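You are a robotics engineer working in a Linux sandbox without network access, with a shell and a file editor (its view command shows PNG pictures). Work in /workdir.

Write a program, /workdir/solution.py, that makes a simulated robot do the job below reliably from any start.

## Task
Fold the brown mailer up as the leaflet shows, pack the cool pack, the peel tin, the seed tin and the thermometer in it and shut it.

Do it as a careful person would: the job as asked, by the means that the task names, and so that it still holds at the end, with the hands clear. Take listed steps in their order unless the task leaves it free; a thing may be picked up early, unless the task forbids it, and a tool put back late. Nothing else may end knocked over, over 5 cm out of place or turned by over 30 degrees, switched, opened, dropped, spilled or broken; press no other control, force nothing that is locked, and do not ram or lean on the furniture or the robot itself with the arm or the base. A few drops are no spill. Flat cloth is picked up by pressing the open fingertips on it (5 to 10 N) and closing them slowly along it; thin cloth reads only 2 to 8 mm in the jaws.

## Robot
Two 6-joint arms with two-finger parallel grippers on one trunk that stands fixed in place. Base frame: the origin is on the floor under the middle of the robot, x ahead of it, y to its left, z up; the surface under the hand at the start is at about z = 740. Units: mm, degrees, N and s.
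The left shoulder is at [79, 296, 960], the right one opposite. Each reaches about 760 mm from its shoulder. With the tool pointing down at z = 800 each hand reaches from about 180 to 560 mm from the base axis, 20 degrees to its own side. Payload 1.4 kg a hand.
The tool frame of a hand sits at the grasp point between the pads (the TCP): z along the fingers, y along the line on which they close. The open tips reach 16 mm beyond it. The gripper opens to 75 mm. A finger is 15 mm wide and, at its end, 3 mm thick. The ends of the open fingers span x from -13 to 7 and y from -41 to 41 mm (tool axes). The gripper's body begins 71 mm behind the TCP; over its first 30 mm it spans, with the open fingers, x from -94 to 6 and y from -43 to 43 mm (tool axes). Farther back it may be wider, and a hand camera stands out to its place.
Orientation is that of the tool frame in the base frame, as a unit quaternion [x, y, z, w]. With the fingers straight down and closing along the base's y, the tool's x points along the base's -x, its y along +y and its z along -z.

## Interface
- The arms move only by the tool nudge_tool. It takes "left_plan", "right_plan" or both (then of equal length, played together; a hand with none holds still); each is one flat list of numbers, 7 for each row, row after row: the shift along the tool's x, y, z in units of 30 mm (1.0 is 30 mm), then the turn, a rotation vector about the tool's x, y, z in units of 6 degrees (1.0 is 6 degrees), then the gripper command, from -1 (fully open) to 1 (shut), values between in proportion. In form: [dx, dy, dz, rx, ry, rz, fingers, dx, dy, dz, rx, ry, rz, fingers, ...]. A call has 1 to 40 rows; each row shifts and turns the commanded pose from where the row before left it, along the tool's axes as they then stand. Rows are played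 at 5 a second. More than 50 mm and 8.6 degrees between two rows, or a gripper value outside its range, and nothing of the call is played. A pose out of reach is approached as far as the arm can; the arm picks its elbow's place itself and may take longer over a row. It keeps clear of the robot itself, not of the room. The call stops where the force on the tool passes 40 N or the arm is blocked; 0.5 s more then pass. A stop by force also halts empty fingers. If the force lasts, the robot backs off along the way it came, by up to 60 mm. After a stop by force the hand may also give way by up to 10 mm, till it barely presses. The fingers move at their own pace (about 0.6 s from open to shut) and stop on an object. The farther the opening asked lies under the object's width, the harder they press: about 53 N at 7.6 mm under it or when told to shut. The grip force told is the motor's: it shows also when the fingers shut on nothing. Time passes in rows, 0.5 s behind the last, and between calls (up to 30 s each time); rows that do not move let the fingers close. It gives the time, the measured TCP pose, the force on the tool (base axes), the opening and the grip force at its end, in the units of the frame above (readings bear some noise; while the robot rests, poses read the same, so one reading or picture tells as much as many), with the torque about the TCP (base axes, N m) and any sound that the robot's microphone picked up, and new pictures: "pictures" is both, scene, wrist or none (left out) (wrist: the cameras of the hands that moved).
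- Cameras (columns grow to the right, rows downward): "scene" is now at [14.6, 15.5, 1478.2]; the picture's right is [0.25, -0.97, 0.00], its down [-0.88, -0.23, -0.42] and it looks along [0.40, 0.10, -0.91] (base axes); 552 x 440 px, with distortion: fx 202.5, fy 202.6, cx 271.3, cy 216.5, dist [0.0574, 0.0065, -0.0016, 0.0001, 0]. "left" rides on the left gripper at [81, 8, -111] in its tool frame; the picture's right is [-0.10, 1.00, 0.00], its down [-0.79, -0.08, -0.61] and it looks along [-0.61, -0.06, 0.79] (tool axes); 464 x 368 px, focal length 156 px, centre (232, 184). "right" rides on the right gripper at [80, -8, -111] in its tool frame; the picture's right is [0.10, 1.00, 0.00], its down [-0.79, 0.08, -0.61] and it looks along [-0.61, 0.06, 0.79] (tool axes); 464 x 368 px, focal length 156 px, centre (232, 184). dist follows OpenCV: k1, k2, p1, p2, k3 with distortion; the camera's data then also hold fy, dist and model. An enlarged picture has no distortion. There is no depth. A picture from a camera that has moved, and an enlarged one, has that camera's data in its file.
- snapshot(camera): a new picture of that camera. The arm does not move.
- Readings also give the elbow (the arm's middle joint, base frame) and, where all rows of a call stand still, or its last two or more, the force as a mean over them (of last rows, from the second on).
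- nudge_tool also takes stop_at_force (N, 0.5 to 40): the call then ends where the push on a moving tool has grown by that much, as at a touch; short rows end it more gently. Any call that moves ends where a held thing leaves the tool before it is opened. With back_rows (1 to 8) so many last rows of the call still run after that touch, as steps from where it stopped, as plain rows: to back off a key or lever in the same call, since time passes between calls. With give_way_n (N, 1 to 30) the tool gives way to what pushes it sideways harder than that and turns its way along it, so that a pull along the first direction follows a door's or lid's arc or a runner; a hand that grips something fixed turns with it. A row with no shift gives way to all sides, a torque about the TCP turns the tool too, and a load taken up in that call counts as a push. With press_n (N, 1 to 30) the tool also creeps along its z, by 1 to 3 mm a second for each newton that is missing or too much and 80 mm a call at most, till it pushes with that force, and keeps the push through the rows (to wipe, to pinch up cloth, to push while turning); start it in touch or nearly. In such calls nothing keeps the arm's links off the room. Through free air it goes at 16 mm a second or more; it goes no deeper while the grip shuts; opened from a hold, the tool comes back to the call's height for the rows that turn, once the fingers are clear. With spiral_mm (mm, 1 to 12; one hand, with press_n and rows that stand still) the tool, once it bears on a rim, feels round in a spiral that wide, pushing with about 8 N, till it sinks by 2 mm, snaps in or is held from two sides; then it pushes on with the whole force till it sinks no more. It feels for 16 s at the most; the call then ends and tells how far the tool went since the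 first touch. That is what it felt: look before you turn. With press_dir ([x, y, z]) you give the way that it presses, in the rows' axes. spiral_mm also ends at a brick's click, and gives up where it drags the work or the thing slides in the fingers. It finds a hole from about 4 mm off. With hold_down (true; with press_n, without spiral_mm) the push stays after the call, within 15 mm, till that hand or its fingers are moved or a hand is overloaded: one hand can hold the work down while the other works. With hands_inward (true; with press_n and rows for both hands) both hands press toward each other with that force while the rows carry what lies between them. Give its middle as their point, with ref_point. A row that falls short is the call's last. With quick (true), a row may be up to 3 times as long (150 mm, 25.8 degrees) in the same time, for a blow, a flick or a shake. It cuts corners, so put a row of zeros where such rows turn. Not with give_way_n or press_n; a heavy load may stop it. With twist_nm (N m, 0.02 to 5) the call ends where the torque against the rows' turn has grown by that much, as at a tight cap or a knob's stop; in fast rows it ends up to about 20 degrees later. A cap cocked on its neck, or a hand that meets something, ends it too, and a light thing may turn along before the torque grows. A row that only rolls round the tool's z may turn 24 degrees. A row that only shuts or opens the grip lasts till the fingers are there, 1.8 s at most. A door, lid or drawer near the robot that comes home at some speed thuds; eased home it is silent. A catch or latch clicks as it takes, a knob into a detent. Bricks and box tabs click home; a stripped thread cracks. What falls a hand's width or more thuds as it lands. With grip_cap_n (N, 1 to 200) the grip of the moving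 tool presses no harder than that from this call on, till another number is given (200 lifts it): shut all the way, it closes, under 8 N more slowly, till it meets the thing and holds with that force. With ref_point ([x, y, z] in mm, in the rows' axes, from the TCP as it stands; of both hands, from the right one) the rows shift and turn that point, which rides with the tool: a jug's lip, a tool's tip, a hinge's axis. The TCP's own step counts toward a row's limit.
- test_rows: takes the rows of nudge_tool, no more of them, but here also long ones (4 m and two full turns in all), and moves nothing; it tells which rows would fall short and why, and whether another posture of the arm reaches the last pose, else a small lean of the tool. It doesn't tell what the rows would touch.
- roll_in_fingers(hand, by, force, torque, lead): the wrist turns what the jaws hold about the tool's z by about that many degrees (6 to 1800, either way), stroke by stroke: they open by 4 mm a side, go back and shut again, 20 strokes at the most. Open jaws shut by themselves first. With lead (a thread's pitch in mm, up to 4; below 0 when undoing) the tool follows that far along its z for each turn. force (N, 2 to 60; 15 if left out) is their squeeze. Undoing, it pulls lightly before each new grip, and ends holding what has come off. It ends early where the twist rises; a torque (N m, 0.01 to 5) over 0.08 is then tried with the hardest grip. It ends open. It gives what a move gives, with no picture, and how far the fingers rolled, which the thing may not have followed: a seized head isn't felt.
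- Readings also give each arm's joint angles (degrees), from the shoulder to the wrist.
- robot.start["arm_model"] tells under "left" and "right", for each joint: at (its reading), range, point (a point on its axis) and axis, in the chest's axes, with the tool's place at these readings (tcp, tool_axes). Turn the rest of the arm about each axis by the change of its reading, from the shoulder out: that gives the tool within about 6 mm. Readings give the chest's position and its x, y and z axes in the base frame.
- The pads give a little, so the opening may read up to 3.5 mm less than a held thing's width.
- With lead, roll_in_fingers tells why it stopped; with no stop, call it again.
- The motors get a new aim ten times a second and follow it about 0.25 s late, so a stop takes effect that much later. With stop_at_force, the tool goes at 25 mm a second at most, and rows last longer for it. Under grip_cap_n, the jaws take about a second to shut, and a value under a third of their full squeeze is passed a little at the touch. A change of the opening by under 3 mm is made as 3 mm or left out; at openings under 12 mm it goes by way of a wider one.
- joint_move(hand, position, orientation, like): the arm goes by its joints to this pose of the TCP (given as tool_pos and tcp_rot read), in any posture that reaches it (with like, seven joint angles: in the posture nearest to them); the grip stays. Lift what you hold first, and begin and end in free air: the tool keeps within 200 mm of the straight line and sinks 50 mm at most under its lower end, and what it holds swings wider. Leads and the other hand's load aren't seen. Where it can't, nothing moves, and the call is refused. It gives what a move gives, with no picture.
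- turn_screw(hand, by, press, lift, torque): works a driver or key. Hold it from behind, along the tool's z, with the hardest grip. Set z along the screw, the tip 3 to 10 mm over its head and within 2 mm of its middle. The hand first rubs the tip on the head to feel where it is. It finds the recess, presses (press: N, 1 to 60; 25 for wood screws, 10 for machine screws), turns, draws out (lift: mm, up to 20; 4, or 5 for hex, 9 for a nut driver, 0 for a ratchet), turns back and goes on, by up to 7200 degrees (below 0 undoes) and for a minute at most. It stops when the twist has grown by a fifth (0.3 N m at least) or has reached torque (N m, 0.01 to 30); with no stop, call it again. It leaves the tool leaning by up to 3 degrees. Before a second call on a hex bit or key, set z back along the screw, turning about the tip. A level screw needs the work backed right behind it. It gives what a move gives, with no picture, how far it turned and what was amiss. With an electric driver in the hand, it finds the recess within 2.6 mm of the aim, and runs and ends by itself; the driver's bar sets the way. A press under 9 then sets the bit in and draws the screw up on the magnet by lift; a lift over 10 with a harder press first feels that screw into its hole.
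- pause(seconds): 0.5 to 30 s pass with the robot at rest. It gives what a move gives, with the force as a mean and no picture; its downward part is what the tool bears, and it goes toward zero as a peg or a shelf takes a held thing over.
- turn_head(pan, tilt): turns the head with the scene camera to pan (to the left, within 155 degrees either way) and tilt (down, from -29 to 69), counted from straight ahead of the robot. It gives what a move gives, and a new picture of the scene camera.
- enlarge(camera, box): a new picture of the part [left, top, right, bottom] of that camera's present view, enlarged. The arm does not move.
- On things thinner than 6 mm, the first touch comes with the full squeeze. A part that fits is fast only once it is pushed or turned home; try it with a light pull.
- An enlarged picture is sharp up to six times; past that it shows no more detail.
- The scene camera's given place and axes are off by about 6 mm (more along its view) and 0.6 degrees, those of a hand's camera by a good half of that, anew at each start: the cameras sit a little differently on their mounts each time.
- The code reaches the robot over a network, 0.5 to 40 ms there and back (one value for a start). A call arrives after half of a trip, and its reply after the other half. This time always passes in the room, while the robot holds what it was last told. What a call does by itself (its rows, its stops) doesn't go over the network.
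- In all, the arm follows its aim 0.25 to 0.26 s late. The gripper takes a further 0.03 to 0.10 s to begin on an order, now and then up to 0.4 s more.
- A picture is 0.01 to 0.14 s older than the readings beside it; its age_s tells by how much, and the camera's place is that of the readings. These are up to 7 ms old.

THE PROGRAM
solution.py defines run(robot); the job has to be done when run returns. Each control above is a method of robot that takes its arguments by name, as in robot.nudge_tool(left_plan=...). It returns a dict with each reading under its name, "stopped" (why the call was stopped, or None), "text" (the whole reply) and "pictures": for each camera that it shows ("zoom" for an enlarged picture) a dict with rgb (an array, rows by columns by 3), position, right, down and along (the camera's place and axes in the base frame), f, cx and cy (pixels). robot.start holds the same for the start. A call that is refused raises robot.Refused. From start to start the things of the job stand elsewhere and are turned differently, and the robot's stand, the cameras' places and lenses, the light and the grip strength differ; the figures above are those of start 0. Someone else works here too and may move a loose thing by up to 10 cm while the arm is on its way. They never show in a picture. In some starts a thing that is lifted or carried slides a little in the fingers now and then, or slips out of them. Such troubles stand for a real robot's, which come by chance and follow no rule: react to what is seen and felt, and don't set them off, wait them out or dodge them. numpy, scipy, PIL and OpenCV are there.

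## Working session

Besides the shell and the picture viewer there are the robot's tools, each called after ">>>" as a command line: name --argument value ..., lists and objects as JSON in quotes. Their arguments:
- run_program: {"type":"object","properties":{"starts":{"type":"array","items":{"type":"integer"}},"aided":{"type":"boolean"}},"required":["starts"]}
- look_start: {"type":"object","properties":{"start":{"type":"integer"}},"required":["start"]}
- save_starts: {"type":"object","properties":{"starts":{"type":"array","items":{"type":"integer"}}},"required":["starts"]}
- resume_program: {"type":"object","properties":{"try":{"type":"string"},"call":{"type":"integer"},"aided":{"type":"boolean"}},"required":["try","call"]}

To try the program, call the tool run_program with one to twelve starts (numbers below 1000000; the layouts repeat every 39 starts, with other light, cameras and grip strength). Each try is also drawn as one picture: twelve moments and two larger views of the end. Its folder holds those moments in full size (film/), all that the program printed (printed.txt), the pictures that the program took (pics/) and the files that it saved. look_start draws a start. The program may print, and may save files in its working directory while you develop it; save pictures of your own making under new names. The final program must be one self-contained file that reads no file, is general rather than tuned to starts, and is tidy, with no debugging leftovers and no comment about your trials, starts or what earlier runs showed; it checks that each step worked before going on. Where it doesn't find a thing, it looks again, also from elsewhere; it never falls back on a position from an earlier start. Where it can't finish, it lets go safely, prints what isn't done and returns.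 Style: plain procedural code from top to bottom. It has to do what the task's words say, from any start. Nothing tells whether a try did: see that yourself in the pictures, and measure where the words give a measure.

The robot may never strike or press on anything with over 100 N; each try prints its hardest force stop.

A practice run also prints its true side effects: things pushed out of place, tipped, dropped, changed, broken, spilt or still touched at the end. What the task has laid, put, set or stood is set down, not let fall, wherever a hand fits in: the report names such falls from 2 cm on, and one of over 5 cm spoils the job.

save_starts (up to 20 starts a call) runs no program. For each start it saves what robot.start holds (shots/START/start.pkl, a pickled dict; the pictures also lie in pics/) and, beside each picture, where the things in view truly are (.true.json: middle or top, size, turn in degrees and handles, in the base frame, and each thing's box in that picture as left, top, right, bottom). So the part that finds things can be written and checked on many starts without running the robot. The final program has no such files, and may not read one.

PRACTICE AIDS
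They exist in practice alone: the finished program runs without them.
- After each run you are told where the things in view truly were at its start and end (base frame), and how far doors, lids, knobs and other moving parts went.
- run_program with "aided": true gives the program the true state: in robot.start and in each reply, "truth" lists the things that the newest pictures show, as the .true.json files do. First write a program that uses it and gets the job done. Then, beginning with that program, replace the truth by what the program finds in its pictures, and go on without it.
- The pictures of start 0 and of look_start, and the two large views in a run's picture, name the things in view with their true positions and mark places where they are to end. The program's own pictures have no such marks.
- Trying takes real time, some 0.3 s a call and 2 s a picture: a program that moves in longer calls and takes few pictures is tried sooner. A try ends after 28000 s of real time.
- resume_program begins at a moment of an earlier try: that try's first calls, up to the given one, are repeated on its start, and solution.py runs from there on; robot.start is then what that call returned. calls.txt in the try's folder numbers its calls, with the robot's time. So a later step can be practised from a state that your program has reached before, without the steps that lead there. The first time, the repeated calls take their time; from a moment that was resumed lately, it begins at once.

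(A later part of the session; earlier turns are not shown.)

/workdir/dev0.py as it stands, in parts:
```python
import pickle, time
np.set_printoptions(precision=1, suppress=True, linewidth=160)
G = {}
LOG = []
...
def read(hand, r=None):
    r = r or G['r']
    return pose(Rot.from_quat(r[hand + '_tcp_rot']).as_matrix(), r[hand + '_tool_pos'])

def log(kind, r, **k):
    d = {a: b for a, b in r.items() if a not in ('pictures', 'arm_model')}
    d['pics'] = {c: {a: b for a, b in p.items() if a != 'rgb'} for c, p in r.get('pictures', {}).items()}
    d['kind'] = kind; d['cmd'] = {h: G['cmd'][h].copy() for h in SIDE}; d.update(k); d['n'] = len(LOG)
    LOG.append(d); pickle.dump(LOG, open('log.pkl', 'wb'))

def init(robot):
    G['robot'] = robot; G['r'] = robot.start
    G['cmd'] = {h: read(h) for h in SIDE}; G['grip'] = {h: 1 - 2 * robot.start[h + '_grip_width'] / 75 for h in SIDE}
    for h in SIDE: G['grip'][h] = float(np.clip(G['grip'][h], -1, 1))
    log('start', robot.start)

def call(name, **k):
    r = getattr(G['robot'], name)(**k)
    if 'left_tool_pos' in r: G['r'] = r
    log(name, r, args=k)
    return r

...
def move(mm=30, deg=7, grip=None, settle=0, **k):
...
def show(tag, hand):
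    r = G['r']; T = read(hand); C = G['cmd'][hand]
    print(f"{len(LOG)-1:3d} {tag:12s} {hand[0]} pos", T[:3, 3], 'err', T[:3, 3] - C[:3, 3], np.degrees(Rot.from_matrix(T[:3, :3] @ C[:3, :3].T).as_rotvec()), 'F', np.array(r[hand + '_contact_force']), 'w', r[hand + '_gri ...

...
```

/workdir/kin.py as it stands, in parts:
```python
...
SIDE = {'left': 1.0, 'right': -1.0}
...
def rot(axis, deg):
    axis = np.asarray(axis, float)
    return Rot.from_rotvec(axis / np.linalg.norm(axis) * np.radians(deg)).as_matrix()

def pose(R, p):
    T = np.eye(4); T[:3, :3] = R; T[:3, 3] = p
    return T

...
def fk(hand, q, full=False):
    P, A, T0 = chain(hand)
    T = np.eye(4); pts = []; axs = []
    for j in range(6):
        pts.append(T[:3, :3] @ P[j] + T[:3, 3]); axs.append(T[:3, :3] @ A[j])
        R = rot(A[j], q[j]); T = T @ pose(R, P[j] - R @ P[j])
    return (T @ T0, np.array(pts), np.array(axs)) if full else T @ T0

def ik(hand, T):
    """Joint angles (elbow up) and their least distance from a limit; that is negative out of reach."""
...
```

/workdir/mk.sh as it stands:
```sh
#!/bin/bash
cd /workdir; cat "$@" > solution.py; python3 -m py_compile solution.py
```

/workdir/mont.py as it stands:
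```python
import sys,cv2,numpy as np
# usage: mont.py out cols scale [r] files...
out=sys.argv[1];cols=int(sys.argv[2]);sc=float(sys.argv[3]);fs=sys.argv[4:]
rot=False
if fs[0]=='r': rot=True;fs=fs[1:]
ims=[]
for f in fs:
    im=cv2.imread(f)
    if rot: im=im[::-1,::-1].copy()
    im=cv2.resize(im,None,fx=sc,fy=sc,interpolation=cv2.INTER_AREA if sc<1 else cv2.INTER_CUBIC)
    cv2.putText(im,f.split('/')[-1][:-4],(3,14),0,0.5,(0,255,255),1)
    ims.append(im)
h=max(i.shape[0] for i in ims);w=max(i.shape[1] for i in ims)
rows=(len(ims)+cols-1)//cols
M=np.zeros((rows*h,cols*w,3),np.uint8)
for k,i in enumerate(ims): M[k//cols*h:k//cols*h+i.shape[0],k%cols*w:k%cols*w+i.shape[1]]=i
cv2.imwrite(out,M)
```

>>> run_program --starts '[24]' --aided true

```text
start 24: the program ran to its end; ended at 150 s after 52 calls; force stops 0; side effects: none; picture: runs/007_start24/film.png
truly, at the start (base frame, mm): brown mailer middle [415.0, -8.0, 741.0], turned -72.0 degrees; cool pack middle [483.0, 480.0, 749.0], turned -146.0 degrees; brown mailer inside top [419.0, -6.0, 743.0], turned -72.0 degrees; peel tin middle [507.0, 230.0, 749.0], turned -20.0 degrees; seed tin middle [605.0, -152.0, 749.0], turned -138.0 degrees; thermometer middle [508.0, -346.0, 748.0], turned -20.0 degrees; brown mailer right front ear middle [372.0, -143.0, 741.0], turned to -0.0 degrees (shut 90.0, open 0.0); brown mailer left inner wall middle [357.0, 170.0, 741.0], turned to 0.0 degrees (shut 90.0, open 0.0); brown mailer right inner wall middle [474.0, -185.0, 741.0], turned to 0.0 degrees (shut 90.0, open 0.0); brown mailer right wall top middle [464.0, -155.0, 741.0], turned to 0.0 degrees (shut 90.0, open 0.0); brown mailer left wall top middle [367.0, 139.0, 741.0],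 turned to 0.0 degrees (shut 90.0, open 0.0); brown mailer right outer wall middle [454.0, -124.0, 741.0], turned to -0.0 degrees (shut 90.0, open 0.0)
truly, at the end (base frame, mm): brown mailer middle [415.0, -8.0, 741.0], turned -72.0 degrees; cool pack middle [483.0, 480.0, 749.0], turned -146.0 degrees; brown mailer inside top [419.0, -6.0, 743.0], turned -72.0 degrees; peel tin middle [507.0, 230.0, 749.0], turned -20.0 degrees; seed tin middle [605.0, -152.0, 749.0], turned -138.0 degrees; thermometer middle [508.0, -346.0, 748.0], turned -20.0 degrees; brown mailer right front ear middle [372.0, -143.0, 741.0], turned to -0.0 degrees (shut 90.0, open 0.0); brown mailer left inner wall middle [357.0, 170.0, 741.0], turned to 0.0 degrees (shut 90.0, open 0.0); brown mailer right inner wall middle [474.0, -185.0, 741.0], turned to 0.0 degrees (shut 90.0, open 0.0); brown mailer right wall top middle [464.0, -155.0, 741.0], turned to 0.0 degrees (shut 90.0, open 0.0); brown mailer left wall top middle [367.0, 139.0, 741.0], turned to 0.0 degrees (shut 90.0, open 0.0); brown mailer right outer wall middle [454.0, -124.0, 741.0], turned to -0.0 degrees (shut 90.0, open 0.0)
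truly, parts that move: brown mailer right front ear turns from 90 (shut) to 0 (open) degrees: -0 at the start, -0 to -0 on the way, -0 at the end; brown mailer left inner wall turns from 90 (shut) to 0 (open) degrees: 0 at the start, 0 to 0 on the way, 0 at the end; brown mailer right inner wall turns from 90 (shut) to 0 (open) degrees: 0 at the start, 0 to 0 on the way, 0 at the end; brown mailer right wall top turns from 90 (shut) to 0 (open) degrees: 0 at the start, 0 to 0 on the way, 0 at the end; brown mailer left wall top turns from 90 (shut) to 0 (open) degrees: 0 at the start, 0 to 0 on the way, 0 at the end; brown mailer right outer wall turns from 90 (shut) to 0 (open) degrees: -0 at the start, -0 to -0 on the way, -0 at the end; brown mailer back wall turns from 90 (shut) to 0 (open) degrees: -0 at the start, -0 to -0 on the way, -0 at the end; brown mailer front wall turns from 90 (shut) to 0 (open) degrees: 0 at the start, 0 to 0 on the way, 0 at the end
5  0.1 -0.8] F [ 1.6 -0.8  1.9] w 74.9
 28 cal          l pos [484.4  25.4 899.9] err [ 1.9 -0.6  2.1] [ 0.2 -0.3  0.7] F [-9.6  4.4 -2.6] w 0.0
 30 cal          r pos [413.6  56.2 833.6] err [-3.4 -0.3  0.5] [0.  0.6 0.5] F [-6.5 -4.   1.5] w 74.9
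 31 cal          r pos [382.4 -67.3 802.3] err [ 0.7 -0.7 -1.2] [-0.4  0.1 -0.5] F [ 4.8  2.1 -1.6] w 0.0
 32 cal          r pos [496.9 -64.  796.6] err [1.7 1.8 2.2] [ 0.6 -0.6  0.6] F [-10.2  -4.3   0. ] w 74.9
 33 cal          r pos [ 409.8 -122.7  898.1] err [ 2.1  0.6 -1.6] [0.3 0.  0.9] F [6.7 3.3 0.8] w 0.0
 34 cal          r pos [458.3 -30.4 856.1] err [-2.4 -0.6  1.4] [-0.1  0.3  0.7] F [ 0.  -0.6  2.3] w 74.9
 35 cal          r pos [447.   -0.  811.3] err [-0.1  2.   2. ] [ 0.6 -0.2 -0.5] F [-4.2 -3.6  1.2] w 0.0
 36 cal          r pos [450.9 -83.5 853.9] err [-1.1 -2.  -3.3] [-0.7  0.7  0.9] F [ 7.9  2.8 -1.4] w 74.6
 37 cal          r pos [ 375.7 -168.3  890.9] err [ 1.1 -0.3 -0.7] [-0.6  0.1 -0.3] F [ 4.7  1.1 -1. ] w 0.0
 38 cal          r pos [311.   1. 869.] err [-1.8 -0.9  0.2] [ 0.3  0.7 -0.4] F [-0.2  0.4  3.1] w 74.9
 39 cal          r pos [418.8  29.6 894.1] err [-0.4 -2.6 -3.2] [-0.9  0.2  0.3] F [ 4.4  3.9 -0.3] w 0.0
 40 cal          r pos [402.7 -26.3 795.3] err [-2.1  0.4  0.8] [ 0.4  0.7 -0. ] F [ 0.6 -0.2  2.7] w 74.9
 41 cal          r pos [ 485.7 -126.3  833.1] err [ 1.2 -0.8  0.1] [-0.3 -0.5 -0.5] F [-8.1 -1.6  0.8] w 0.0
 42 cal          r pos [407.1  25.3 875.6] err [0.3 1.9 0.1] [-0.  -0.2  0.7] F [-1.9 -1.  -1.8] w 74.6
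 43 cal          r pos [ 440.6 -109.9  803.7] err [-0.7  0.2  1.6] [-0.   0.2 -0.4] F [0.8 0.9 2.1] w 0.0
 44 cal          r pos [446.  -64.8 869.3] err [-0.6  1.6 -1.3] [ 0.2 -0.   0.7] F [2.2 2.3 0.1] w 74.9
 45 cal          r pos [333.3 -96.  865. ] err [-1.7 -2.2 -1.5] [-1.   0.1  0.1] F [ 4.7  1.  -2. ] w 0.0
 46 cal          r pos [ 450.1 -128.8  866.9] err [-0.7  2.2  2.3] [ 0.6 -0.2 -0.4] F [-6.2 -1.2 -0.4] w 74.9
 47 cal          r pos [ 398.9 -124.1  812.5] err [-2.5 -0.2 -1.4] [-0.2  0.8  0.6] F [ 3.1  1.1 -3.3] w 0.0
 48 cal          r pos [367.9 -65.3 848.1] err [ 1.3 -1.1  0. ] [-0.3 -0.6 -1. ] F [-6.2 -1.8  0.2] w 74.6
 49 cal          r pos [412.6 -14.7 859.8] err [-1.4  2.1  1.2] [ 0.5  0.  -0.4] F [0.4 0.3 0.6] w 0.0
 50 cal          r pos [413.3 -74.3 857.8] err [ 2.3 -1.2  0.6] [-0.5 -1.3  0.1] F [-4.1 -1.4  0.6] w 74.9
 51 cal          r pos [423.  -48.9 880.4] err [-1.9 -0.1 -1.2] [-0.3  0.8 -0.7] F [-1.3 -2.2 -1.4] w 0.0
78.43019962310791
```

```bash
cd /workdir; ls runs/007*; cat runs/007*/printed.txt
```

```text
calls.txt
film
film.png
log.pkl
pics
printed.txt
solution.py
  1 zero         l pos [ 249.5  469.8 1009.5] err [0.1 0.  0. ] [0. 0. 0.] F [-0.1  0.4 -0.3] w 74.9
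  2 zero         l pos [ 249.5  469.8 1009.5] err [0.1 0.  0. ] [0. 0. 0.] F [ 0.2  1.  -0.1] w 74.9
  3 zero         l pos [ 249.5  469.8 1009.5] err [0.1 0.  0. ] [0. 0. 0.] F [1.  0.  0.1] w 74.9
  4 zero         r pos [ 266.5 -447.1  991.7] err [-0.3 -0.1 -0.1] [ 0.   0.1 -0. ] F [0.1 0.1 0.1] w 74.9
  5 zero         r pos [ 266.5 -447.1  991.7] err [-0.3 -0.1 -0.1] [ 0.   0.1 -0. ] F [-0.8  0.7 -0.5] w 74.9
  6 zero         r pos [ 266.5 -447.1  991.7] err [-0.3 -0.1 -0.1] [ 0.   0.1 -0. ] F [ 0.2 -0.8  0.8] w 74.9
  7 cal          l pos [432.4 -11.4 796.7] err [-0.5  1.2  2.2] [ 0.3 -0.7 -0.7] F [-8.2  2.6  3. ] w 74.9
  8 cal          l pos [349.9  24.7 793. ] err [-2.  -1.  -0.1] [-0.3  1.2  0.3] F [ 2.9 -2.4 -3.1] w 0.0
  9 cal          l pos [428.3  13.3 900. ] err [ 0.6 -2.6  0.3] [-0.5  0.3  0.7] F [ 4.9 -2.2 -0.9] w 74.9
 10 cal          l pos [446.2  13.6 806.4] err [ 1.  -3.6  1.5] [-0.6 -0.3 -0.9] F [-4.2  5.6  0.5] w 0.0
 11 cal          l pos [399.2 141.3 892.7] err [ 2.6 -1.1 -0. ] [ 0.3 -0.5 -0.6] F [ 4.9 -2.5 -0.6] w 74.9
 12 cal          l pos [423.3   3.8 835.2] err [ 0.7 -0.7  2.1] [-0.3 -0.3  0.8] F [-6.   5.1 -0.2] w 0.0
 13 cal          l pos [359.5 -44.5 841.9] err [-1.2 -2.1  2.4] [-0.6 -0.1 -0.8] F [-4.8  8.  -0.1] w 74.9
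 14 cal          l pos [376.6 -27.8 799.5] err [-0.5  2.6 -0.5] [ 1.  -0.2 -0.6] F [ 6.  -5.3 -1.6] w 0.0
 15 cal          l pos [378.7 101.3 868.3] err [-0.8 -2.3  0.1] [-0.6  0.2  0.5] F [ 4.5 -3.8  0. ] w 74.9
 16 cal          l pos [363.3  25.4 898.6] err [ 0.7 -2.2  2.3] [-0.9 -0.  -1. ] F [-2.7  4.1 -0.5] w 0.0
 17 cal          l pos [492.1 -23.5 805.9] err [-1.   0.   2.2] [ 0.6 -0.1 -0.6] F [-6.4  3.8  1.7] w 74.6
 18 cal          l pos [472.7  62.  820.3] err [-1.6  1.9 -1.4] [0.6 0.7 0.9] F [ 7.  -2.1 -1.1] w 0.0
 19 cal          l pos [489.4  46.  825.8] err [-2.1 -1.7 -2.1] [-0.5  1.   0.6] F [ 6.1 -4.7 -1.4] w 74.9
 20 cal          l pos [492.5 123.  863.5] err [ 1.3 -0.1  0. ] [ 0.6 -0.   0.4] F [-4.6  0.4 -2.4] w 0.0
 21 cal          l pos [487.8 -22.1 807.4] err [ 1.2 -3.9  1.9] [-0.8  0.3 -1.1] F [-6.5  7.9  0.4] w 74.9
 22 cal          l pos [513.5  69.2 823.3] err [-1.3  1.7 -1.9] [ 1.   0.5 -0.6] F [ 7.  -3.9 -1.4] w 0.0
 23 cal          l pos [421.5  71.1 893.3] err [ 2.9  0.5 -2.6] [ 0.3 -0.7 -0.8] F [ 4.9 -0.9 -1.9] w 74.9
 24 cal          l pos [295.4 -62.6 888.1] err [-2.3 -0.2  2.5] [-0.2  0.6  0.3] F [-3.2  6.3 -0.5] w 0.0
 25 cal          l pos [444.3  -0.9 868.7] err [ 2.6 -0.4  0.5] [-0.  -1.  -0.5] F [0.2 0.  1.2] w 74.9
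 26 cal          l pos [323.6 160.9 877.9] err [-0.3  0.1 -0.2] [0.5 0.8 0.5] F [ 4.7 -0.9  0.1] w 0.0
 27 cal          l pos [366.1  21.5 850.7] err [-0.9 -2.9  1.1] [-0.5  0.1 -0.8] F [ 1.6 -0.8  1.9] w 74.9
 28 cal          l pos [484.4  25.4 899.9] err [ 1.9 -0.6  2.1] [ 0.2 -0.3  0.7] F [-9.6  4.4 -2.6] w 0.0
 30 cal          r pos [413.6  56.2 833.6] err [-3.4 -0.3  0.5] [0.  0.6 0.5] F [-6.5 -4.   1.5] w 74.9
 31 cal          r pos [382.4 -67.3 802.3] err [ 0.7 -0.7 -1.2] [-0.4  0.1 -0.5] F [ 4.8  2.1 -1.6] w 0.0
 32 cal          r pos [496.9 -64.  796.6] err [1.7 1.8 2.2] [ 0.6 -0.6  0.6] F [-10.2  -4.3   0. ] w 74.9
 33 cal          r pos [ 409.8 -122.7  898.1] err [ 2.1  0.6 -1.6] [0.3 0.  0.9] F [6.7 3.3 0.8] w 0.0
 34 cal          r pos [458.3 -30.4 856.1] err [-2.4 -0.6  1.4] [-0.1  0.3  0.7] F [ 0.  -0.6  2.3] w 74.9
 35 cal          r pos [447.   -0.  811.3] err [-0.1  2.   2. ] [ 0.6 -0.2 -0.5] F [-4.2 -3.6  1.2] w 0.0
 36 cal          r pos [450.9 -83.5 853.9] err [-1.1 -2.  -3.3] [-0.7  0.7  0.9] F [ 7.9  2.8 -1.4] w 74.6
 37 cal          r pos [ 375.7 -168.3  890.9] err [ 1.1 -0.3 -0.7] [-0.6  0.1 -0.3] F [ 4.7  1.1 -1. ] w 0.0
 38 cal          r pos [311.   1. 869.] err [-1.8 -0.9  0.2] [ 0.3  0.7 -0.4] F [-0.2  0.4  3.1] w 74.9
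 39 cal          r pos [418.8  29.6 894.1] err [-0.4 -2.6 -3.2] [-0.9  0.2  0.3] F [ 4.4  3.9 -0.3] w 0.0
 40 cal          r pos [402.7 -26.3 795.3] err [-2.1  0.4  0.8] [ 0.4  0.7 -0. ] F [ 0.6 -0.2  2.7] w 74.9
 41 cal          r pos [ 485.7 -126.3  833.1] err [ 1.2 -0.8  0.1] [-0.3 -0.5 -0.5] F [-8.1 -1.6  0.8] w 0.0
 42 cal          r pos [407.1  25.3 875.6] err [0.3 1.9 0.1] [-0.  -0.2  0.7] F [-1.9 -1.  -1.8] w 74.6
 43 cal          r pos [ 440.6 -109.9  803.7] err [-0.7  0.2  1.6] [-0.   0.2 -0.4] F [0.8 0.9 2.1] w 0.0
 44 cal          r pos [446.  -64.8 869.3] err [-0.6  1.6 -1.3] [ 0.2 -0.   0.7] F [2.2 2.3 0.1] w 74.9
 45 cal          r pos [333.3 -96.  865. ] err [-1.7 -2.2 -1.5] [-1.   0.1  0.1] F [ 4.7  1.  -2. ] w 0.0
 46 cal          r pos [ 450.1 -128.8  866.9] err [-0.7  2.2  2.3] [ 0.6 -0.2 -0.4] F [-6.2 -1.2 -0.4] w 74.9
 47 cal          r pos [ 398.9 -124.1  812.5] err [-2.5 -0.2 -1.4] [-0.2  0.8  0.6] F [ 3.1  1.1 -3.3] w 0.0
 48 cal          r pos [367.9 -65.3 848.1] err [ 1.3 -1.1  0. ] [-0.3 -0.6 -1. ] F [-6.2 -1.8  0.2] w 74.6
 49 cal          r pos [412.6 -14.7 859.8] err [-1.4  2.1  1.2] [ 0.5  0.  -0.4] F [0.4 0.3 0.6] w 0.0
 50 cal          r pos [413.3 -74.3 857.8] err [ 2.3 -1.2  0.6] [-0.5 -1.3  0.1] F [-4.1 -1.4  0.6] w 74.9
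 51 cal          r pos [423.  -48.9 880.4] err [-1.9 -0.1 -1.2] [-0.3  0.8 -0.7] F [-1.3 -2.2 -1.4] w 0.0
78.43019962310791
```

```bash
cd /workdir; P=runs/007_start24/pics; python3 mont.py tmp/m.png 3 1 $P/007_left.png $P/008_left.png $P/009_left.png $P/030_right.png $P/031_right.png $P/033_right.png; python3 mont.py tmp/a.png 2 1 runs/007_start24/film/{02,04,08,09}*
```

```text
[ WARN:0@0.032] global loadsave.cpp:275 findDecoder imread_('runs/007_start24/pics/008_left.png'): can't open/read file: check file path/integrity
Traceback (most recent call last):
  File "/workdir/mont.py", line 10, in <module>
    im=cv2.resize(im,None,fx=sc,fy=sc,interpolation=cv2.INTER_AREA if sc<1 else cv2.INTER_CUBIC)
cv2.error: OpenCV(4.12.0) /io/opencv/modules/imgproc/src/resize.cpp:4208: error: (-215:Assertion failed) !ssize.empty() in function 'resize'
```

View /workdir/tmp/m.png

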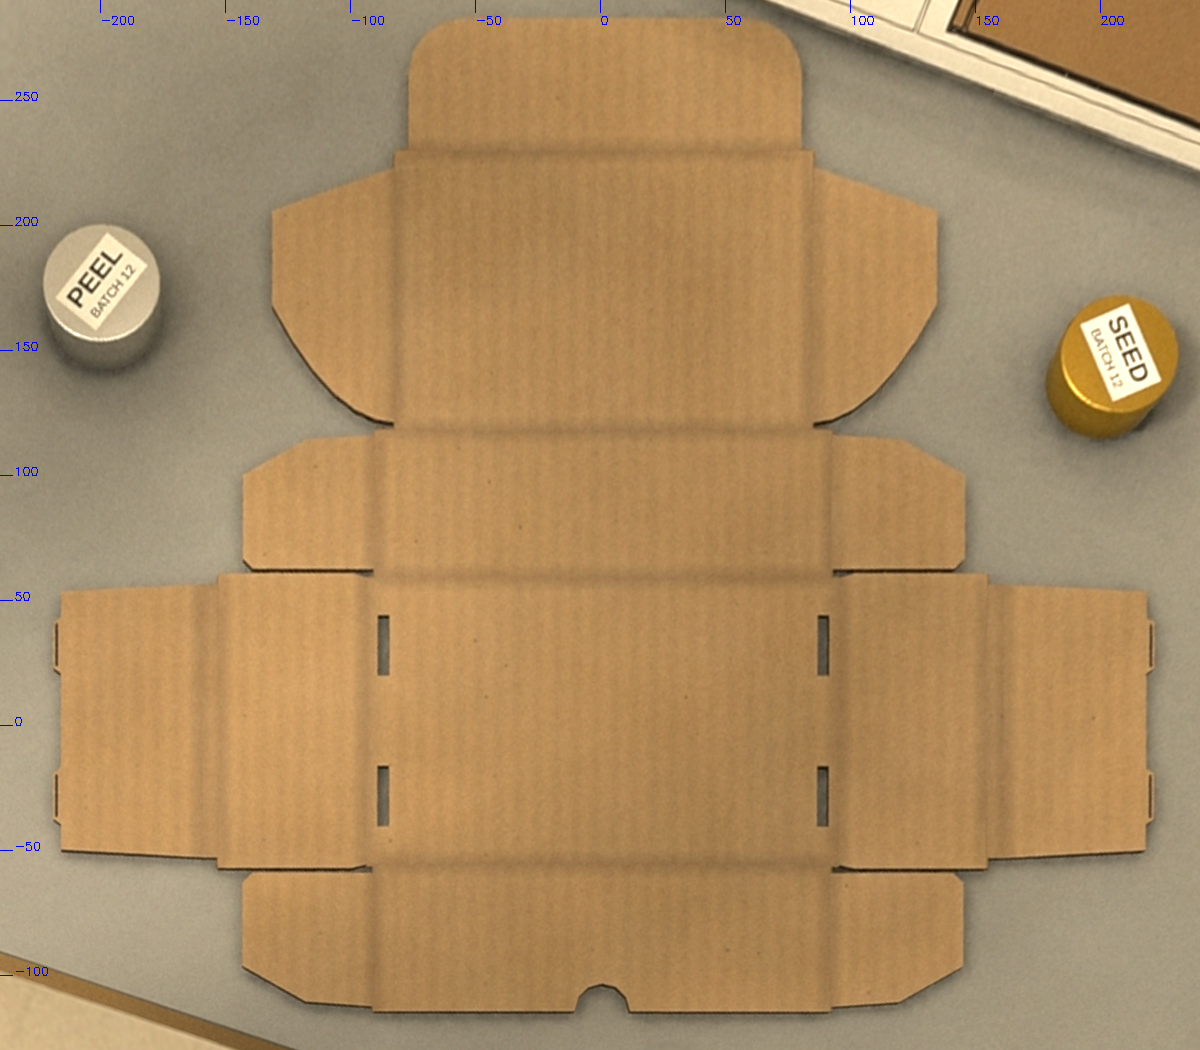

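```bash
cd /workdir; ls runs/007_start24/pics | grep png | tr '\n' ' '; df -h /workdir | tail -1; du -sh runs/007*
```

```text
000_left.png 000_right.png 000_scene.png 007_left.png 009_left.png 010_left.png 012_left.png 013_left.png 015_left.png 016_left.png 018_left.png 019_left.png 021_left.png 022_left.png 024_left.png 025_left.png 027_left.png 028_left.png 030_left.png 031_left.png 033_left.png 034_left.png 036_left.png 037_left.png 039_left.png 042_right.png 044_right.png 046_right.png 047_right.png 049_right.png 050_right.png 052_right.png 053_right.png 055_right.png 056_right.png 058_right.png 059_right.png 060_right.png 062_right.png 063_right.png 064_right.png 066_right.png 067_right.png 068_right.png 070_right.png 071_right.png 072_right.png /dev/vda        252G  1.5G   80G   2% /
16M	runs/007_start24
```

```bash
cd /workdir; python3 - <<'E'
import re
s=open('dev0.py').read()
s=s.replace("    LOG.append(d);","    for c, p in r.get('pictures', {}).items(): cv2.imwrite(f'L{len(LOG):03d}_{c}.png', p['rgb'][..., ::-1])\n    LOG.append(d);").replace("import pickle, time","import pickle, time, cv2")
open('dev0.py','w').write(s)
import pickle,glob,shutil
L=pickle.load(open('runs/007_start24/log.pkl','rb'))
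fs=sorted(glob.glob('runs/007_start24/pics/*.png'))[3:]
es=[e for e in L[1:] if e['pics']]
print(len(fs),len(es))
for f,e in zip(fs,es): shutil.copy(f,f"runs/007_start24/L{e['n']:03d}_{list(e['pics'])[0]}.png")
E
P=runs/007_start24; python3 mont.py tmp/m.png 3 1 $P/L007_left.png $P/L008_left.png $P/L009_left.png $P/L030_right.png $P/L031_right.png $P/L033_right.png
```

```text
44 44
```

View /workdir/tmp/m.png

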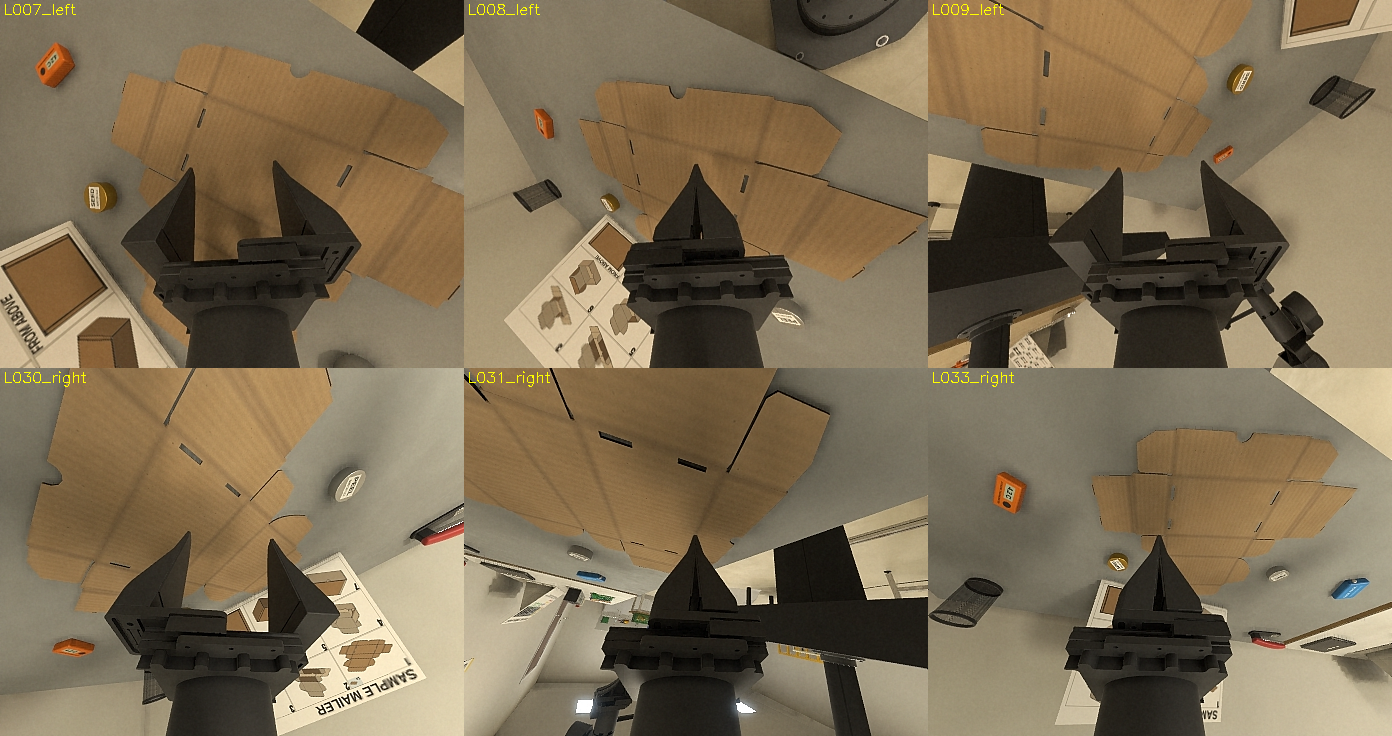

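```bash
cd /workdir; cat > vis0.py <<'E'
import cv2
from scipy.ndimage import map_coordinates, gaussian_filter
THICK = 2.8
HALF = [(0, -104), (5.2, -105.4), (9.1, -109.2), (10.5, -114.5), (90, -114.5), (90, -112.3), (117, -110.5), (141.7, -96.3), (141.7, -63.3), (138, -60), (92, -60), (92, -57.7),
        (151.3, -57.7), (151.3, -54.5), (213.5, -51), (213.5, 51), (151.3, 54.5), (151.3, 57.7), (92, 57.7), (92, 60), (138, 60), (141.7, 63.3), (141.7, 96.3), (117, 110.5), (90, 112.3), (90, 114.4),
        (82.2, 114.4), (82.2, 117.5), (93, 120), (104, 126.5), (117, 141), (131, 163.5), (131, 200.5), (82.2, 217.5), (82.2, 224), (77.2, 224), (77.2, 254.5), (75.5, 263), (70.8, 270), (63.6, 274.8), (55.2, 276.5), (0, 276.5)]
OUTLINE = np.array(HALF + [(-u, v) for u, v in HALF[-2:0:-1]], float)
def samples(poly, step=4.0, least=7):
    P = []; N = []
    for a, b in zip(poly, np.roll(poly, -1, 0)):
        L = np.linalg.norm(b - a)
        if L < least or (abs(a[1] - b[1]) < .1 and 57 < abs(a[1]) < 61): continue
        n = max(1, int(L / step)); t = (b - a) / L
        for i in range(n):
            P.append(a + (b - a) * (i + .5) / n); N.append([t[1], -t[0]])
    return np.array(P), np.array(N)
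EP, EN = samples(OUTLINE)
def cam_pose(p):
    R = np.array([p['right'], p['down'], p['along']], float).T
    return pose(Rot.from_matrix(R).as_matrix(), p['position'])
def project(p, C, X):
    d = (X - C[:3, 3]) @ C[:3, :3]
    z = np.maximum(d[..., 2:], 1.0)
    return d[..., :2] / z * p['f'] + [p['cx'] - .5, p['cy'] - .5], d[..., 2]
def twist(x):
    return pose(Rot.from_rotvec(x[3:6]).as_matrix(), x[:3])
def fit_flat(p, C, k=None, ranges=(24, 16, 10, 6, 4, 3, 3)):
    """C: camera pose in the blank's frame (z=0 table)."""
    im = p['rgb'].astype(float)
    s = im.sum(2) + 1
    ratio = (im[..., 0] - im[..., 2]) / s
    if k is None: k = 1.22
    ch = gaussian_filter(im[..., 0] - k * im[..., 2], .6)
    X = np.c_[EP, np.full(len(EP), THICK)]; Xn = X + np.c_[EN, np.zeros(len(EP))] * .5
    for rg in ranges:
        q, z = project(p, C, X); q2, _ = project(p, C, Xn + 0)
        Xt = X + np.c_[-EN[:, 1], EN[:, 0], np.zeros(len(EP))] * .5
        t = project(p, C, Xt)[0] - q; n = np.c_[t[:, 1], -t[:, 0]]; n /= np.linalg.norm(n, axis=1)[:, None] + 1e-9
        n *= np.sign(((q2 - q) * n).sum(1))[:, None]
        ok = (z > 20) & (q[:, 0] > 3) & (q[:, 1] > 3) & (q[:, 0] < im.shape[1] - 4) & (q[:, 1] < im.shape[0] - 4)
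        d = np.arange(-rg - 3, rg + 3.01, .5)
        Q = q[:, None] + n[:, None] * d[None, :, None]
        c = map_coordinates(ch, [Q[..., 1], Q[..., 0]], order=1, mode='nearest')
        lum = map_coordinates(s, [Q[..., 1], Q[..., 0]], order=1, mode='nearest')
        g = c[:, 4:-8] - c[:, 8:-4]
        g = g * (lum[:, 12:] > .45 * lum[:, :-12])
        j = g[:, 1:-1].argmax(1) + 1; i = np.arange(len(j))
        a, b, e = g[i, j - 1], g[i, j], g[i, j + 1]
        off = d[6:-6][j] + .5 * np.clip(.5 * (a - e) / np.minimum(a - 2 * b + e, -1e-6), -1, 1)
        ok &= b > 14
        J = np.stack([((project(p, C @ twist(np.eye(6)[m] * h), X)[0] - q) * n).sum(1) / h for m, h in enumerate([.1] * 3 + [1e-3] * 3)], 1)
        x = np.zeros(6)
        for it in range(8):
            r = off - J @ x; sc = max(.35, rg / 3 / (1 + it))
            w = ok / (1 + (r / sc) ** 2) ** 2
            H = J.T @ (J * w[:, None]) + np.diag([1e-2] * 3 + [200] * 3) * rg / 10
            x = np.linalg.solve(H, J.T @ (w * off))
        C = C @ twist(x)
    r = off - J @ x; good = ok & (abs(r) < 1)
    return C, good, r, np.linalg.inv(H)
E
cat > /tmp/cal.py <<'E'
import sys,pickle
exec(open('/workdir/kin.py').read());exec(open('/workdir/vis0.py').read())
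np.set_printoptions(precision=1,suppress=True,linewidth=170)
D='runs/007_start24/';L=pickle.load(open(D+'log.pkl','rb'))
B=pose(rot([0,0,1],-71.7),[415,-8,740])
out=[];ims=[]
for e in L[1:]:
  for h,p in e['pics'].items():
    p=dict(p);p['rgb']=cv2.imread(D+f"L{e['n']:03d}_{h}.png")[...,::-1]
    C0=np.linalg.inv(B)@cam_pose(p)
    C,good,r,cov=fit_flat(p,C0)
    T=pose(Rot.from_quat(e[h+'_tcp_rot']).as_matrix(),e[h+'_tool_pos'])
    Tt=B@C@np.linalg.inv(cam_pose(p))@T
    print(e['n'],h[0],good.sum(),'%.2f'%r[good].std(),Tt[:3,3]-T[:3,3],np.degrees(Rot.from_matrix(T[:3,:3].T@Tt[:3,:3]).as_rotvec()),np.array(e[h+'_joint angles'])[[0,1,3,4,5,6]],(np.linalg.inv(T)@cam_pose(p))[:3,3])
    out.append((h,e,T,Tt,good,r,cov,C))
    im=cv2.resize(p['rgb'][...,::-1],None,fx=1,fy=1);q,_=project(p,C,np.c_[EP,np.full(len(EP),THICK)])
    for a,g in zip(q,good): cv2.circle(im,(int(a[0]+.5),int(a[1]+.5)),1,(0,255,0) if g else (0,0,255),-1) if abs(a).max()<1e4 else 0
    ims.append(im)
pickle.dump(out,open('tmp/cal.pkl','wb'))
cv2.imwrite('tmp/m.png',np.vstack([np.hstack(ims[i:i+3]) for i in (0,22)]))
E
python3 /tmp/cal.py
```

```text
7 l 211 0.28 [-0.8 -0.4 -2.8] [ 0.2 -0.2  2.7] [24.2 62.9 64.1 54.3 54.1 69.9] [  80.9    8.7 -111.2]
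8 l 228 0.29 [ 1.3  0.6 -2. ] [-0.2 -0.1  2.3] [ 29.6  31.1 120.2   6.7  68.9  62.1] [  81.     8.  -111.3]
9 l 183 0.25 [-1.5 -3.  -1.4] [-0.4  0.7  2.3] [ 36.6  23.3  98.8  32.3  71.7 -85. ] [  80.     7.7 -111.4]
10 l 156 0.20 [ 0.8 -0.8 -0.5] [-0.4  0.2  2.3] [ 42.8  42.1  90.1  25.2  98.5 -39.6] [  80.8    7.6 -111.7]
11 l 286 0.25 [ 0.2 -3.   0.2] [-0.4  0.1  2.6] [ 24.7  11.6 113.3  29.1  91.6   9.3] [  80.7    7.9 -111.3]
12 l 180 0.28 [ 1.2 -2.8 -1.2] [-0.5  0.6  2. ] [ 42.5  43.9  76.5  50.   85.4 -66.6] [  80.4    7.4 -111.6]
13 l 172 0.24 [-0.9 -3.1 -3.3] [-0.6 -0.1  2.3] [ 55.9  52.   62.3  62.9  99.8 -38.4] [  81.     7.6 -111.3]
14 l 136 0.21 [ 1.  -1.1 -2.9] [-0.7  0.4  2.4] [ 44.5  48.7  76.2  44.4  83.4 -10.1] [  81.     8.1 -111.6]
15 l 229 0.24 [ 0.4 -5.9 -0.4] [-0.3  0.5  2.3] [ 36.6  24.7  99.6  52.2  85.5 -80.5] [  80.3    7.2 -111.3]
16 l 269 0.30 [ 1.4 -2.7 -1.9] [-0.5  0.2  2.2] [45.5 32.2 81.2 56.4 96.3 -7.2] [  81.     7.4 -111.2]
17 l 159 0.27 [ 0.3  0.1 -1.5] [-0.2  0.2  2.6] [30.9 55.8 65.  35.9 78.4 30.8] [  80.9    7.8 -111.5]
18 l 238 0.33 [ 1.1 -1.4 -1.1] [-0.7  0.3  2.3] [20.7 41.  91.  22.7 63.5  3.5] [  80.8    7.8 -111.7]
19 l 176 0.26 [ 0.2 -2.8 -2.5] [-0.2  0.4  2. ] [ 38.3  47.2  76.3  46.   98.1 -90.9] [  80.2    7.  -111.7]
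20 l 274 0.32 [ 0.1 -3.9  0.5] [-0.3  0.9  2.4] [  13.2   34.4   90.9   42.9   50.4 -104.7] [  79.9    7.5 -111.3]
21 l 149 0.24 [ 0.1 -2.6 -1.3] [-0.2  0.2  2.5] [ 46.1  56.4  66.5  34.1 112.8 -30.1] [  80.8    7.2 -111.8]
22 l 165 0.27 [-0.6 -1.  -2.1] [-0.2  0.1  2.4] [ 28.2  42.4  84.7  26.1 103.5  40.3] [  80.5    8.3 -111.9]
23 l 306 0.27 [-0.9 -2.4 -2. ] [-0.2 -0.2  2.6] [19.8 33.6 86.  51.9 69.5 57.5] [  81.1    8.4 -111.3]
24 l 216 0.25 [ 0.6 -1.4 -3.5] [-0.3  0.1  2.3] [ 64.7  40.1  72.9  58.8 110.1  -0.6] [  80.9    7.4 -111.5]
25 l 198 0.32 [ 1.7 -1.1 -2. ] [-0.7  0.   2.5] [31.3 53.8 53.  62.4 69.8 -0.3] [  81.1    7.5 -111.2]
26 l 335 0.24 [ 1.4 -3.   0.7] [-0.7  0.3  2.5] [ 15.   -1.  133.5  23.4  62.7 -15. ] [  80.8    7.5 -111.6]
27 l 295 0.25 [ 0.5 -0.7 -1.6] [-0.   0.2  2.2] [ 43.5  33.2  90.2  50.7 107.1  71.6] [  80.5    8.5 -111.5]
28 l 225 0.27 [-0.5 -4.9 -0.4] [-0.4  0.7  2.4] [ 31.5  42.9  64.1  60.6  71.2 -91.1] [  80.4    7.3 -111.3]
30 r 238 0.30 [-2.1 -2.6 -7.9] [ 2.  -0.8 -1.9] [40.4 40.4 86.5 32.  90.1 76.6] [  79.6   -7.6 -110.6]
31 r 170 0.21 [ 0.4 -4.8 -6.3] [-2.2  2.8 -0.7] [ 29.8  30.  109.8  29.9  61.3 -85.1] [  80.7   -8.8 -110.6]
32 r 219 0.23 [-3.2 -4.9 -4.7] [-0.6  3.2 -1. ] [ 23.8  60.1  56.   57.8  64.6 -53.6] [  80.4   -8.3 -110.7]
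33 r 268 0.25 [-3.9 -2.6 -3.3] [ 1.9  1.8 -1.6] [25.  30.6 83.5 58.1 88.6 11.2] [  79.6   -7.7 -110.4]
34 r 220 0.28 [-1.6 -2.  -7.6] [ 2.1  0.  -2.1] [ 32.9  29.4 100.7  18.7  99.1  56.6] [  79.8   -7.6 -110.6]
35 r 211 0.28 [-0.8 -7.5 -4.1] [ 0.4  3.  -1.8] [ 42.   49.5  73.1  41.4  95.  -29.7] [  80.3   -8.7 -110.3]
36 r 223 0.25 [-4.   0.5 -5.4] [ 2.5 -0.5 -1.5] [21.7 40.9 78.9 52.6 83.2 58.1] [  80.1   -7.5 -110.8]
37 r 321 0.25 [-3.3  2.1 -4.3] [ 2.3  0.9 -1. ] [  7.2  19.1 108.   45.2  65.2  31.9] [  79.8   -7.8 -110.8]
38 r 204 0.22 [ 2.9 -7.3 -2.4] [-0.6  3.3 -2.1] [ 60.   27.2  98.6  44.8 101.4 -52.8] [  80.5   -8.6 -110.6]
39 r 257 0.28 [-3.1 -2.4 -7.9] [ 2.2 -0.4 -2. ] [38.6 35.3 79.4 45.7 92.3 68.4] [  80.1   -7.5 -110.5]
40 r 245 0.32 [ 1.4 -4.7 -6.7] [ 1.8  0.  -2.7] [ 45.7  31.2 116.1   2.4 120.3  52.4] [  80.1   -7.8 -110.3]
41 r 264 0.26 [-3.4 -1.4 -5.7] [ 1.1  2.7 -0.6] [ 12.1  41.9  85.3  35.5  56.9 -16.4] [  79.8   -8.3 -110.5]
42 r 237 0.28 [-2.5 -3.  -8.6] [ 2.3  0.  -1.7] [35.7 31.9 92.  31.3 81.2 56.2] [  79.8   -8.1 -110.2]
43 r 272 0.28 [-2.9 -3.4 -3.6] [ 0.2  3.1 -1.4] [ 25.   37.8  94.7  33.8  77.4 -35.5] [  79.8   -8.4 -110.7]
44 r 243 0.27 [-3.7 -3.6 -4.6] [ 1.2  2.6 -2.1] [ 34.7  34.2  85.8  40.1  96.2 -10.8] [  79.6   -8.1 -110.5]
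45 r 258 0.36 [-0.4  1.3 -7.9] [ 2.3  0.7 -0.6] [ 15.9  13.3 130.8  12.1  53.4  38.6] [  79.6   -7.8 -110.5]
46 r 280 0.29 [-3.5 -1.8 -5. ] [ 1.8  2.1 -0.9] [16.4 29.4 95.4 35.3 72.   3.6] [  80.    -8.  -110.7]
47 r 196 0.32 [-1.2 -1.5 -6.7] [ 2.  -0.2 -2.1] [ 26.2  21.1 121.7  15.2 100.1  60.1] [  80.2   -7.1 -110.3]
48 r 263 0.32 [-0.9 -2.9 -6.2] [ 2.3  1.5 -0.8] [ 26.5  24.1 110.1  26.3  68.6  17.1] [  79.7   -8.1 -110.3]
49 r 244 0.30 [-1.9 -5.1 -3.9] [ 1.2  2.8 -1.9] [ 42.5  40.2  77.4  48.1  95.9 -14.4] [  80.1   -8.4 -110.6]
50 r 221 0.26 [-2.5 -2.4 -2.7] [ 2.2  1.7 -1. ] [23.1 53.1 60.  72.8 66.3  2.7] [  79.8   -8.2 -110.6]
51 r 254 0.29 [-2.8 -5.3 -3.3] [ 0.6  3.3 -1.2] [ 33.5  51.1  53.5  75.3  78.6 -33.1] [  80.1   -8.3 -110.7]
```

```bash
cd /workdir; cat > /tmp/cal2.py <<'E'
import sys,pickle
exec(open('/workdir/kin.py').read());exec(open('/workdir/vis0.py').read())
from scipy.optimize import least_squares
np.set_printoptions(precision=2,suppress=True,linewidth=170)
out=pickle.load(open('tmp/cal.pkl','rb'))
L=pickle.load(open('runs/007_start24/log.pkl','rb'))
def grav(h,q):
    T,P,A=fk(h,q,True)
    ms=[(1,1.4,(P[1]+P[2])/2),(2,1.0,(P[2]+P[3])/2),(3,.45,P[4]),(4,.4,P[5]),(5,.7,T[:3,3]-100*T[:3,2]-35*T[:3,0])]
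    return np.array([sum(np.cross((c-P[j])/1e3,[0,0,-9.8*m])@A[j] for k,m,c in ms if k>=j) for j in range(6)])
CAM={h:np.linalg.inv(T)@cam_pose(e['pics'][h]) for h,e,T,*_ in out}
data=[]
for h,e,T,Tt,good,r,cov,C in out:
    q=ik(h,T)[0]; qc=ik(h,e['cmd'][h])[0]
    data.append((h,q,grav(h,q),np.sign(qc-q),C,qc-q,cam_pose(e['pics'][h]),T))
for h in SIDE:
    print(h,'cmd-read joint'); print(np.array([d[5] for d in data if d[0]==h])[:8])
def res(x,mode):
    B=pose(rot([0,0,1],-71.7+x[2]),[415+x[0],-8+x[1],740]);R=[]
    for h,q,g,sg,C,dq,Cg,T in data:
        y=x[3:27] if h=='left' else x[27:51]
        qq=q+y[:6]+(y[12:18]*g if 'g' in mode else 0)+(y[18:24]*sg if 'b' in mode else 0)
        cam=np.linalg.inv(T)@Cg if 'c' in mode else CAM[h]
        M=fk(h,qq)@cam@twist(y[6:12]*[1,1,1,.01745,.01745,.01745])
        E=np.linalg.inv(M)@B@C
        tip=np.linalg.inv(CAM[h])[:,3]
        R.append(np.r_[(E@tip-tip)[:3],np.degrees(Rot.from_matrix(E[:3,:3]).as_rotvec())*2])
    return np.r_[np.ravel(R),x*.05]
for mode in ('','g','gb','gc','gbc'):
    s=least_squares(res,np.zeros(51),args=(mode,))
    r=s.fun[:-51].reshape(-1,6);print(mode,'rms',r[:22].std(0),r[22:].std(0));print(s.x[:3]);print(s.x[3:].reshape(-1,6))
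E
python3 /tmp/cal2.py
```

```text
left cmd-read joint
[[-0.05  0.47 -0.05 -0.41 -0.59  0.78]
 [ 0.01 -0.3   0.3  -0.68  0.69 -0.67]
 [-0.17 -0.27  0.37  0.3   0.11 -1.06]
 [-0.1   0.17 -0.02  0.57  0.55  0.61]
 [-0.16 -0.36  0.35  0.32 -0.24  0.59]
 [-0.03  0.27 -0.01  0.24 -0.14 -0.82]
 [-0.21  0.7  -0.64  0.55  0.28  0.56]
 [-0.14 -0.11  0.14 -0.65 -0.74  0.65]]
right cmd-read joint
[[-0.05  0.24 -0.22 -0.42  0.54  0.3 ]
 [-0.03 -0.24  0.17  0.02 -0.43 -0.5 ]
 [-0.03  0.19  0.12  0.19  0.35  0.62]
 [ 0.14 -0.5   0.39  0.19  0.46  0.94]
 [ 0.06  0.4  -0.16 -0.46  0.52  0.6 ]
 [-0.07  0.35 -0.17  0.35  0.17 -0.62]
 [ 0.04 -0.83  0.75 -0.91 -0.25  0.97]
 [-0.17 -0.17  0.29 -0.1  -0.67 -0.45]]
 rms [0.98 1.09 0.76 0.48 0.34 0.34] [1.02 0.94 0.89 0.56 0.41 0.26]
[-2.07 -4.08 -0.72]
[[ 0.82  0.2  -0.11 -0.26  0.09 -1.69]
 [ 0.64  1.12  1.34  0.33 -0.1   0.56]
 [ 0.    0.   -0.   -0.    0.    0.  ]
 [ 0.    0.   -0.   -0.    0.    0.  ]
 [ 0.07  0.48 -0.36  1.84  1.94 -0.38]
 [ 0.2  -2.23 -0.07  0.29  0.54 -0.48]
 [ 0.    0.    0.    0.    0.    0.  ]
 [ 0.    0.    0.    0.    0.    0.  ]]
g rms [0.94 1.   0.76 0.41 0.34 0.35] [0.87 0.94 0.7  0.46 0.41 0.27]
[-2.16 -3.27 -0.55]
[[ 0.74 -0.68 -0.05 -0.52  0.09 -1.66]
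 [ 0.62  0.51  2.21  0.37 -0.07  0.52]
 [-0.    0.05  0.05  0.5   0.66  2.1 ]
 [ 0.    0.   -0.    0.   -0.   -0.  ]
 [ 0.15  0.63 -1.69  1.7   1.99 -0.34]
 [ 0.22 -2.97  0.83  0.34  0.69 -0.41]
 [ 0.   -0.03  0.23  0.68  0.87  3.95]
 [ 0.    0.    0.    0.    0.    0.  ]]
gb rms [0.92 0.93 0.78 0.43 0.36 0.34] [0.87 0.77 0.71 0.41 0.43 0.29]
[-2.11 -3.38 -0.58]
[[ 0.76 -0.72 -0.17 -0.52  0.05 -1.68]
 [ 0.63  0.52  2.35  0.39 -0.05  0.53]
 [ 0.    0.05  0.07  0.49  1.12  1.42]
 [ 0.04 -0.02 -0.01 -0.02  0.1  -0.06]
 [ 0.14  0.52 -1.84  1.64  2.03 -0.3 ]
 [ 0.27 -3.16  1.07  0.37  0.77 -0.39]
 [ 0.   -0.02  0.26  0.79  1.22  3.59]
 [ 0.04 -0.01  0.04 -0.06  0.05 -0.03]]
gc rms [0.92 1.02 0.7  0.4  0.34 0.37] [0.83 0.92 0.67 0.45 0.38 0.23]
[-2.24 -2.51 -0.47]
[[ 0.63 -0.64 -0.05 -0.55  0.03  1.95]
 [ 7.75  0.62  2.12  0.4  -2.31  3.47]
 [ 0.    0.05  0.04  0.58  0.84  2.31]
 [ 0.    0.   -0.    0.   -0.   -0.  ]
 [ 0.27  0.51 -1.58  1.7   1.97 -3.08]
 [ 5.94 -2.56  1.28  0.32 -1.05  1.87]
 [ 0.   -0.02  0.21  0.72  0.95  4.55]
 [ 0.    0.    0.    0.    0.    0.  ]]
gbc rms [0.9  0.97 0.71 0.42 0.36 0.36] [0.83 0.75 0.7  0.4  0.39 0.25]
[-2.18 -2.63 -0.5 ]
[[ 0.65 -0.68 -0.13 -0.55 -0.    2.27]
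 [ 8.48  0.64  2.23  0.42 -2.5   3.74]
 [ 0.    0.05  0.05  0.56  1.27  1.65]
 [ 0.03 -0.01 -0.   -0.01  0.09 -0.06]
 [ 0.26  0.42 -1.74  1.64  2.   -2.86]
 [ 5.6  -2.74  1.45  0.35 -0.86  1.75]
 [-0.   -0.01  0.25  0.82  1.32  4.01]
 [ 0.03 -0.01  0.04 -0.06  0.05 -0.04]]
```

```bash
cd /workdir; cat > e2.py <<'E'
def zoom(cam,X,w):
    p=G['pic'][cam]
    d=np.array(X)-p['position'];q=np.array([d@p['right'],d@p['down']])/(d@p['along'])*p['f']+[p['cx'],p['cy']]
    return call('enlarge',camera=cam,box=[q[0]-w,q[1]-w*.797,q[0]+w,q[1]+w*.797])
def run(robot):
    init(robot)
    r=call('turn_head',pan=0,tilt=50);G['pic']=r['pictures']
    c=r['pictures']['scene']['position']
    p=np.array([430,0,1000.]);v=p-c;v/=np.linalg.norm(v)
    z=np.array([0,-1.,0]);
    for name,x,g in (('side',np.cross(v,z),1),('top',-v,1),('top',-v,-1),('side2',-np.cross(v,z),-1),('back',v,-1)):
        x=x/np.linalg.norm(x);T=pose(np.array([x,np.cross(z,x),z]).T,p+[0,-30,0])
        print(name,ik('left',T))
        if ik('left',T)[1]<0: continue
        move(left=T,grip=g,settle=3);show(name,'left')
        zoom('scene',p+[0,60,0],70);zoom('scene',p+[0,-10,0],35)
    call('enlarge',camera='left',box=[170,130,295,229])
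    move(left=G['cmd']['left'],grip=1,settle=3)
    call('enlarge',camera='left',box=[192,140,272,203])
E
./mk.sh kin.py dev0.py e2.py
```

```text
(no output)
```

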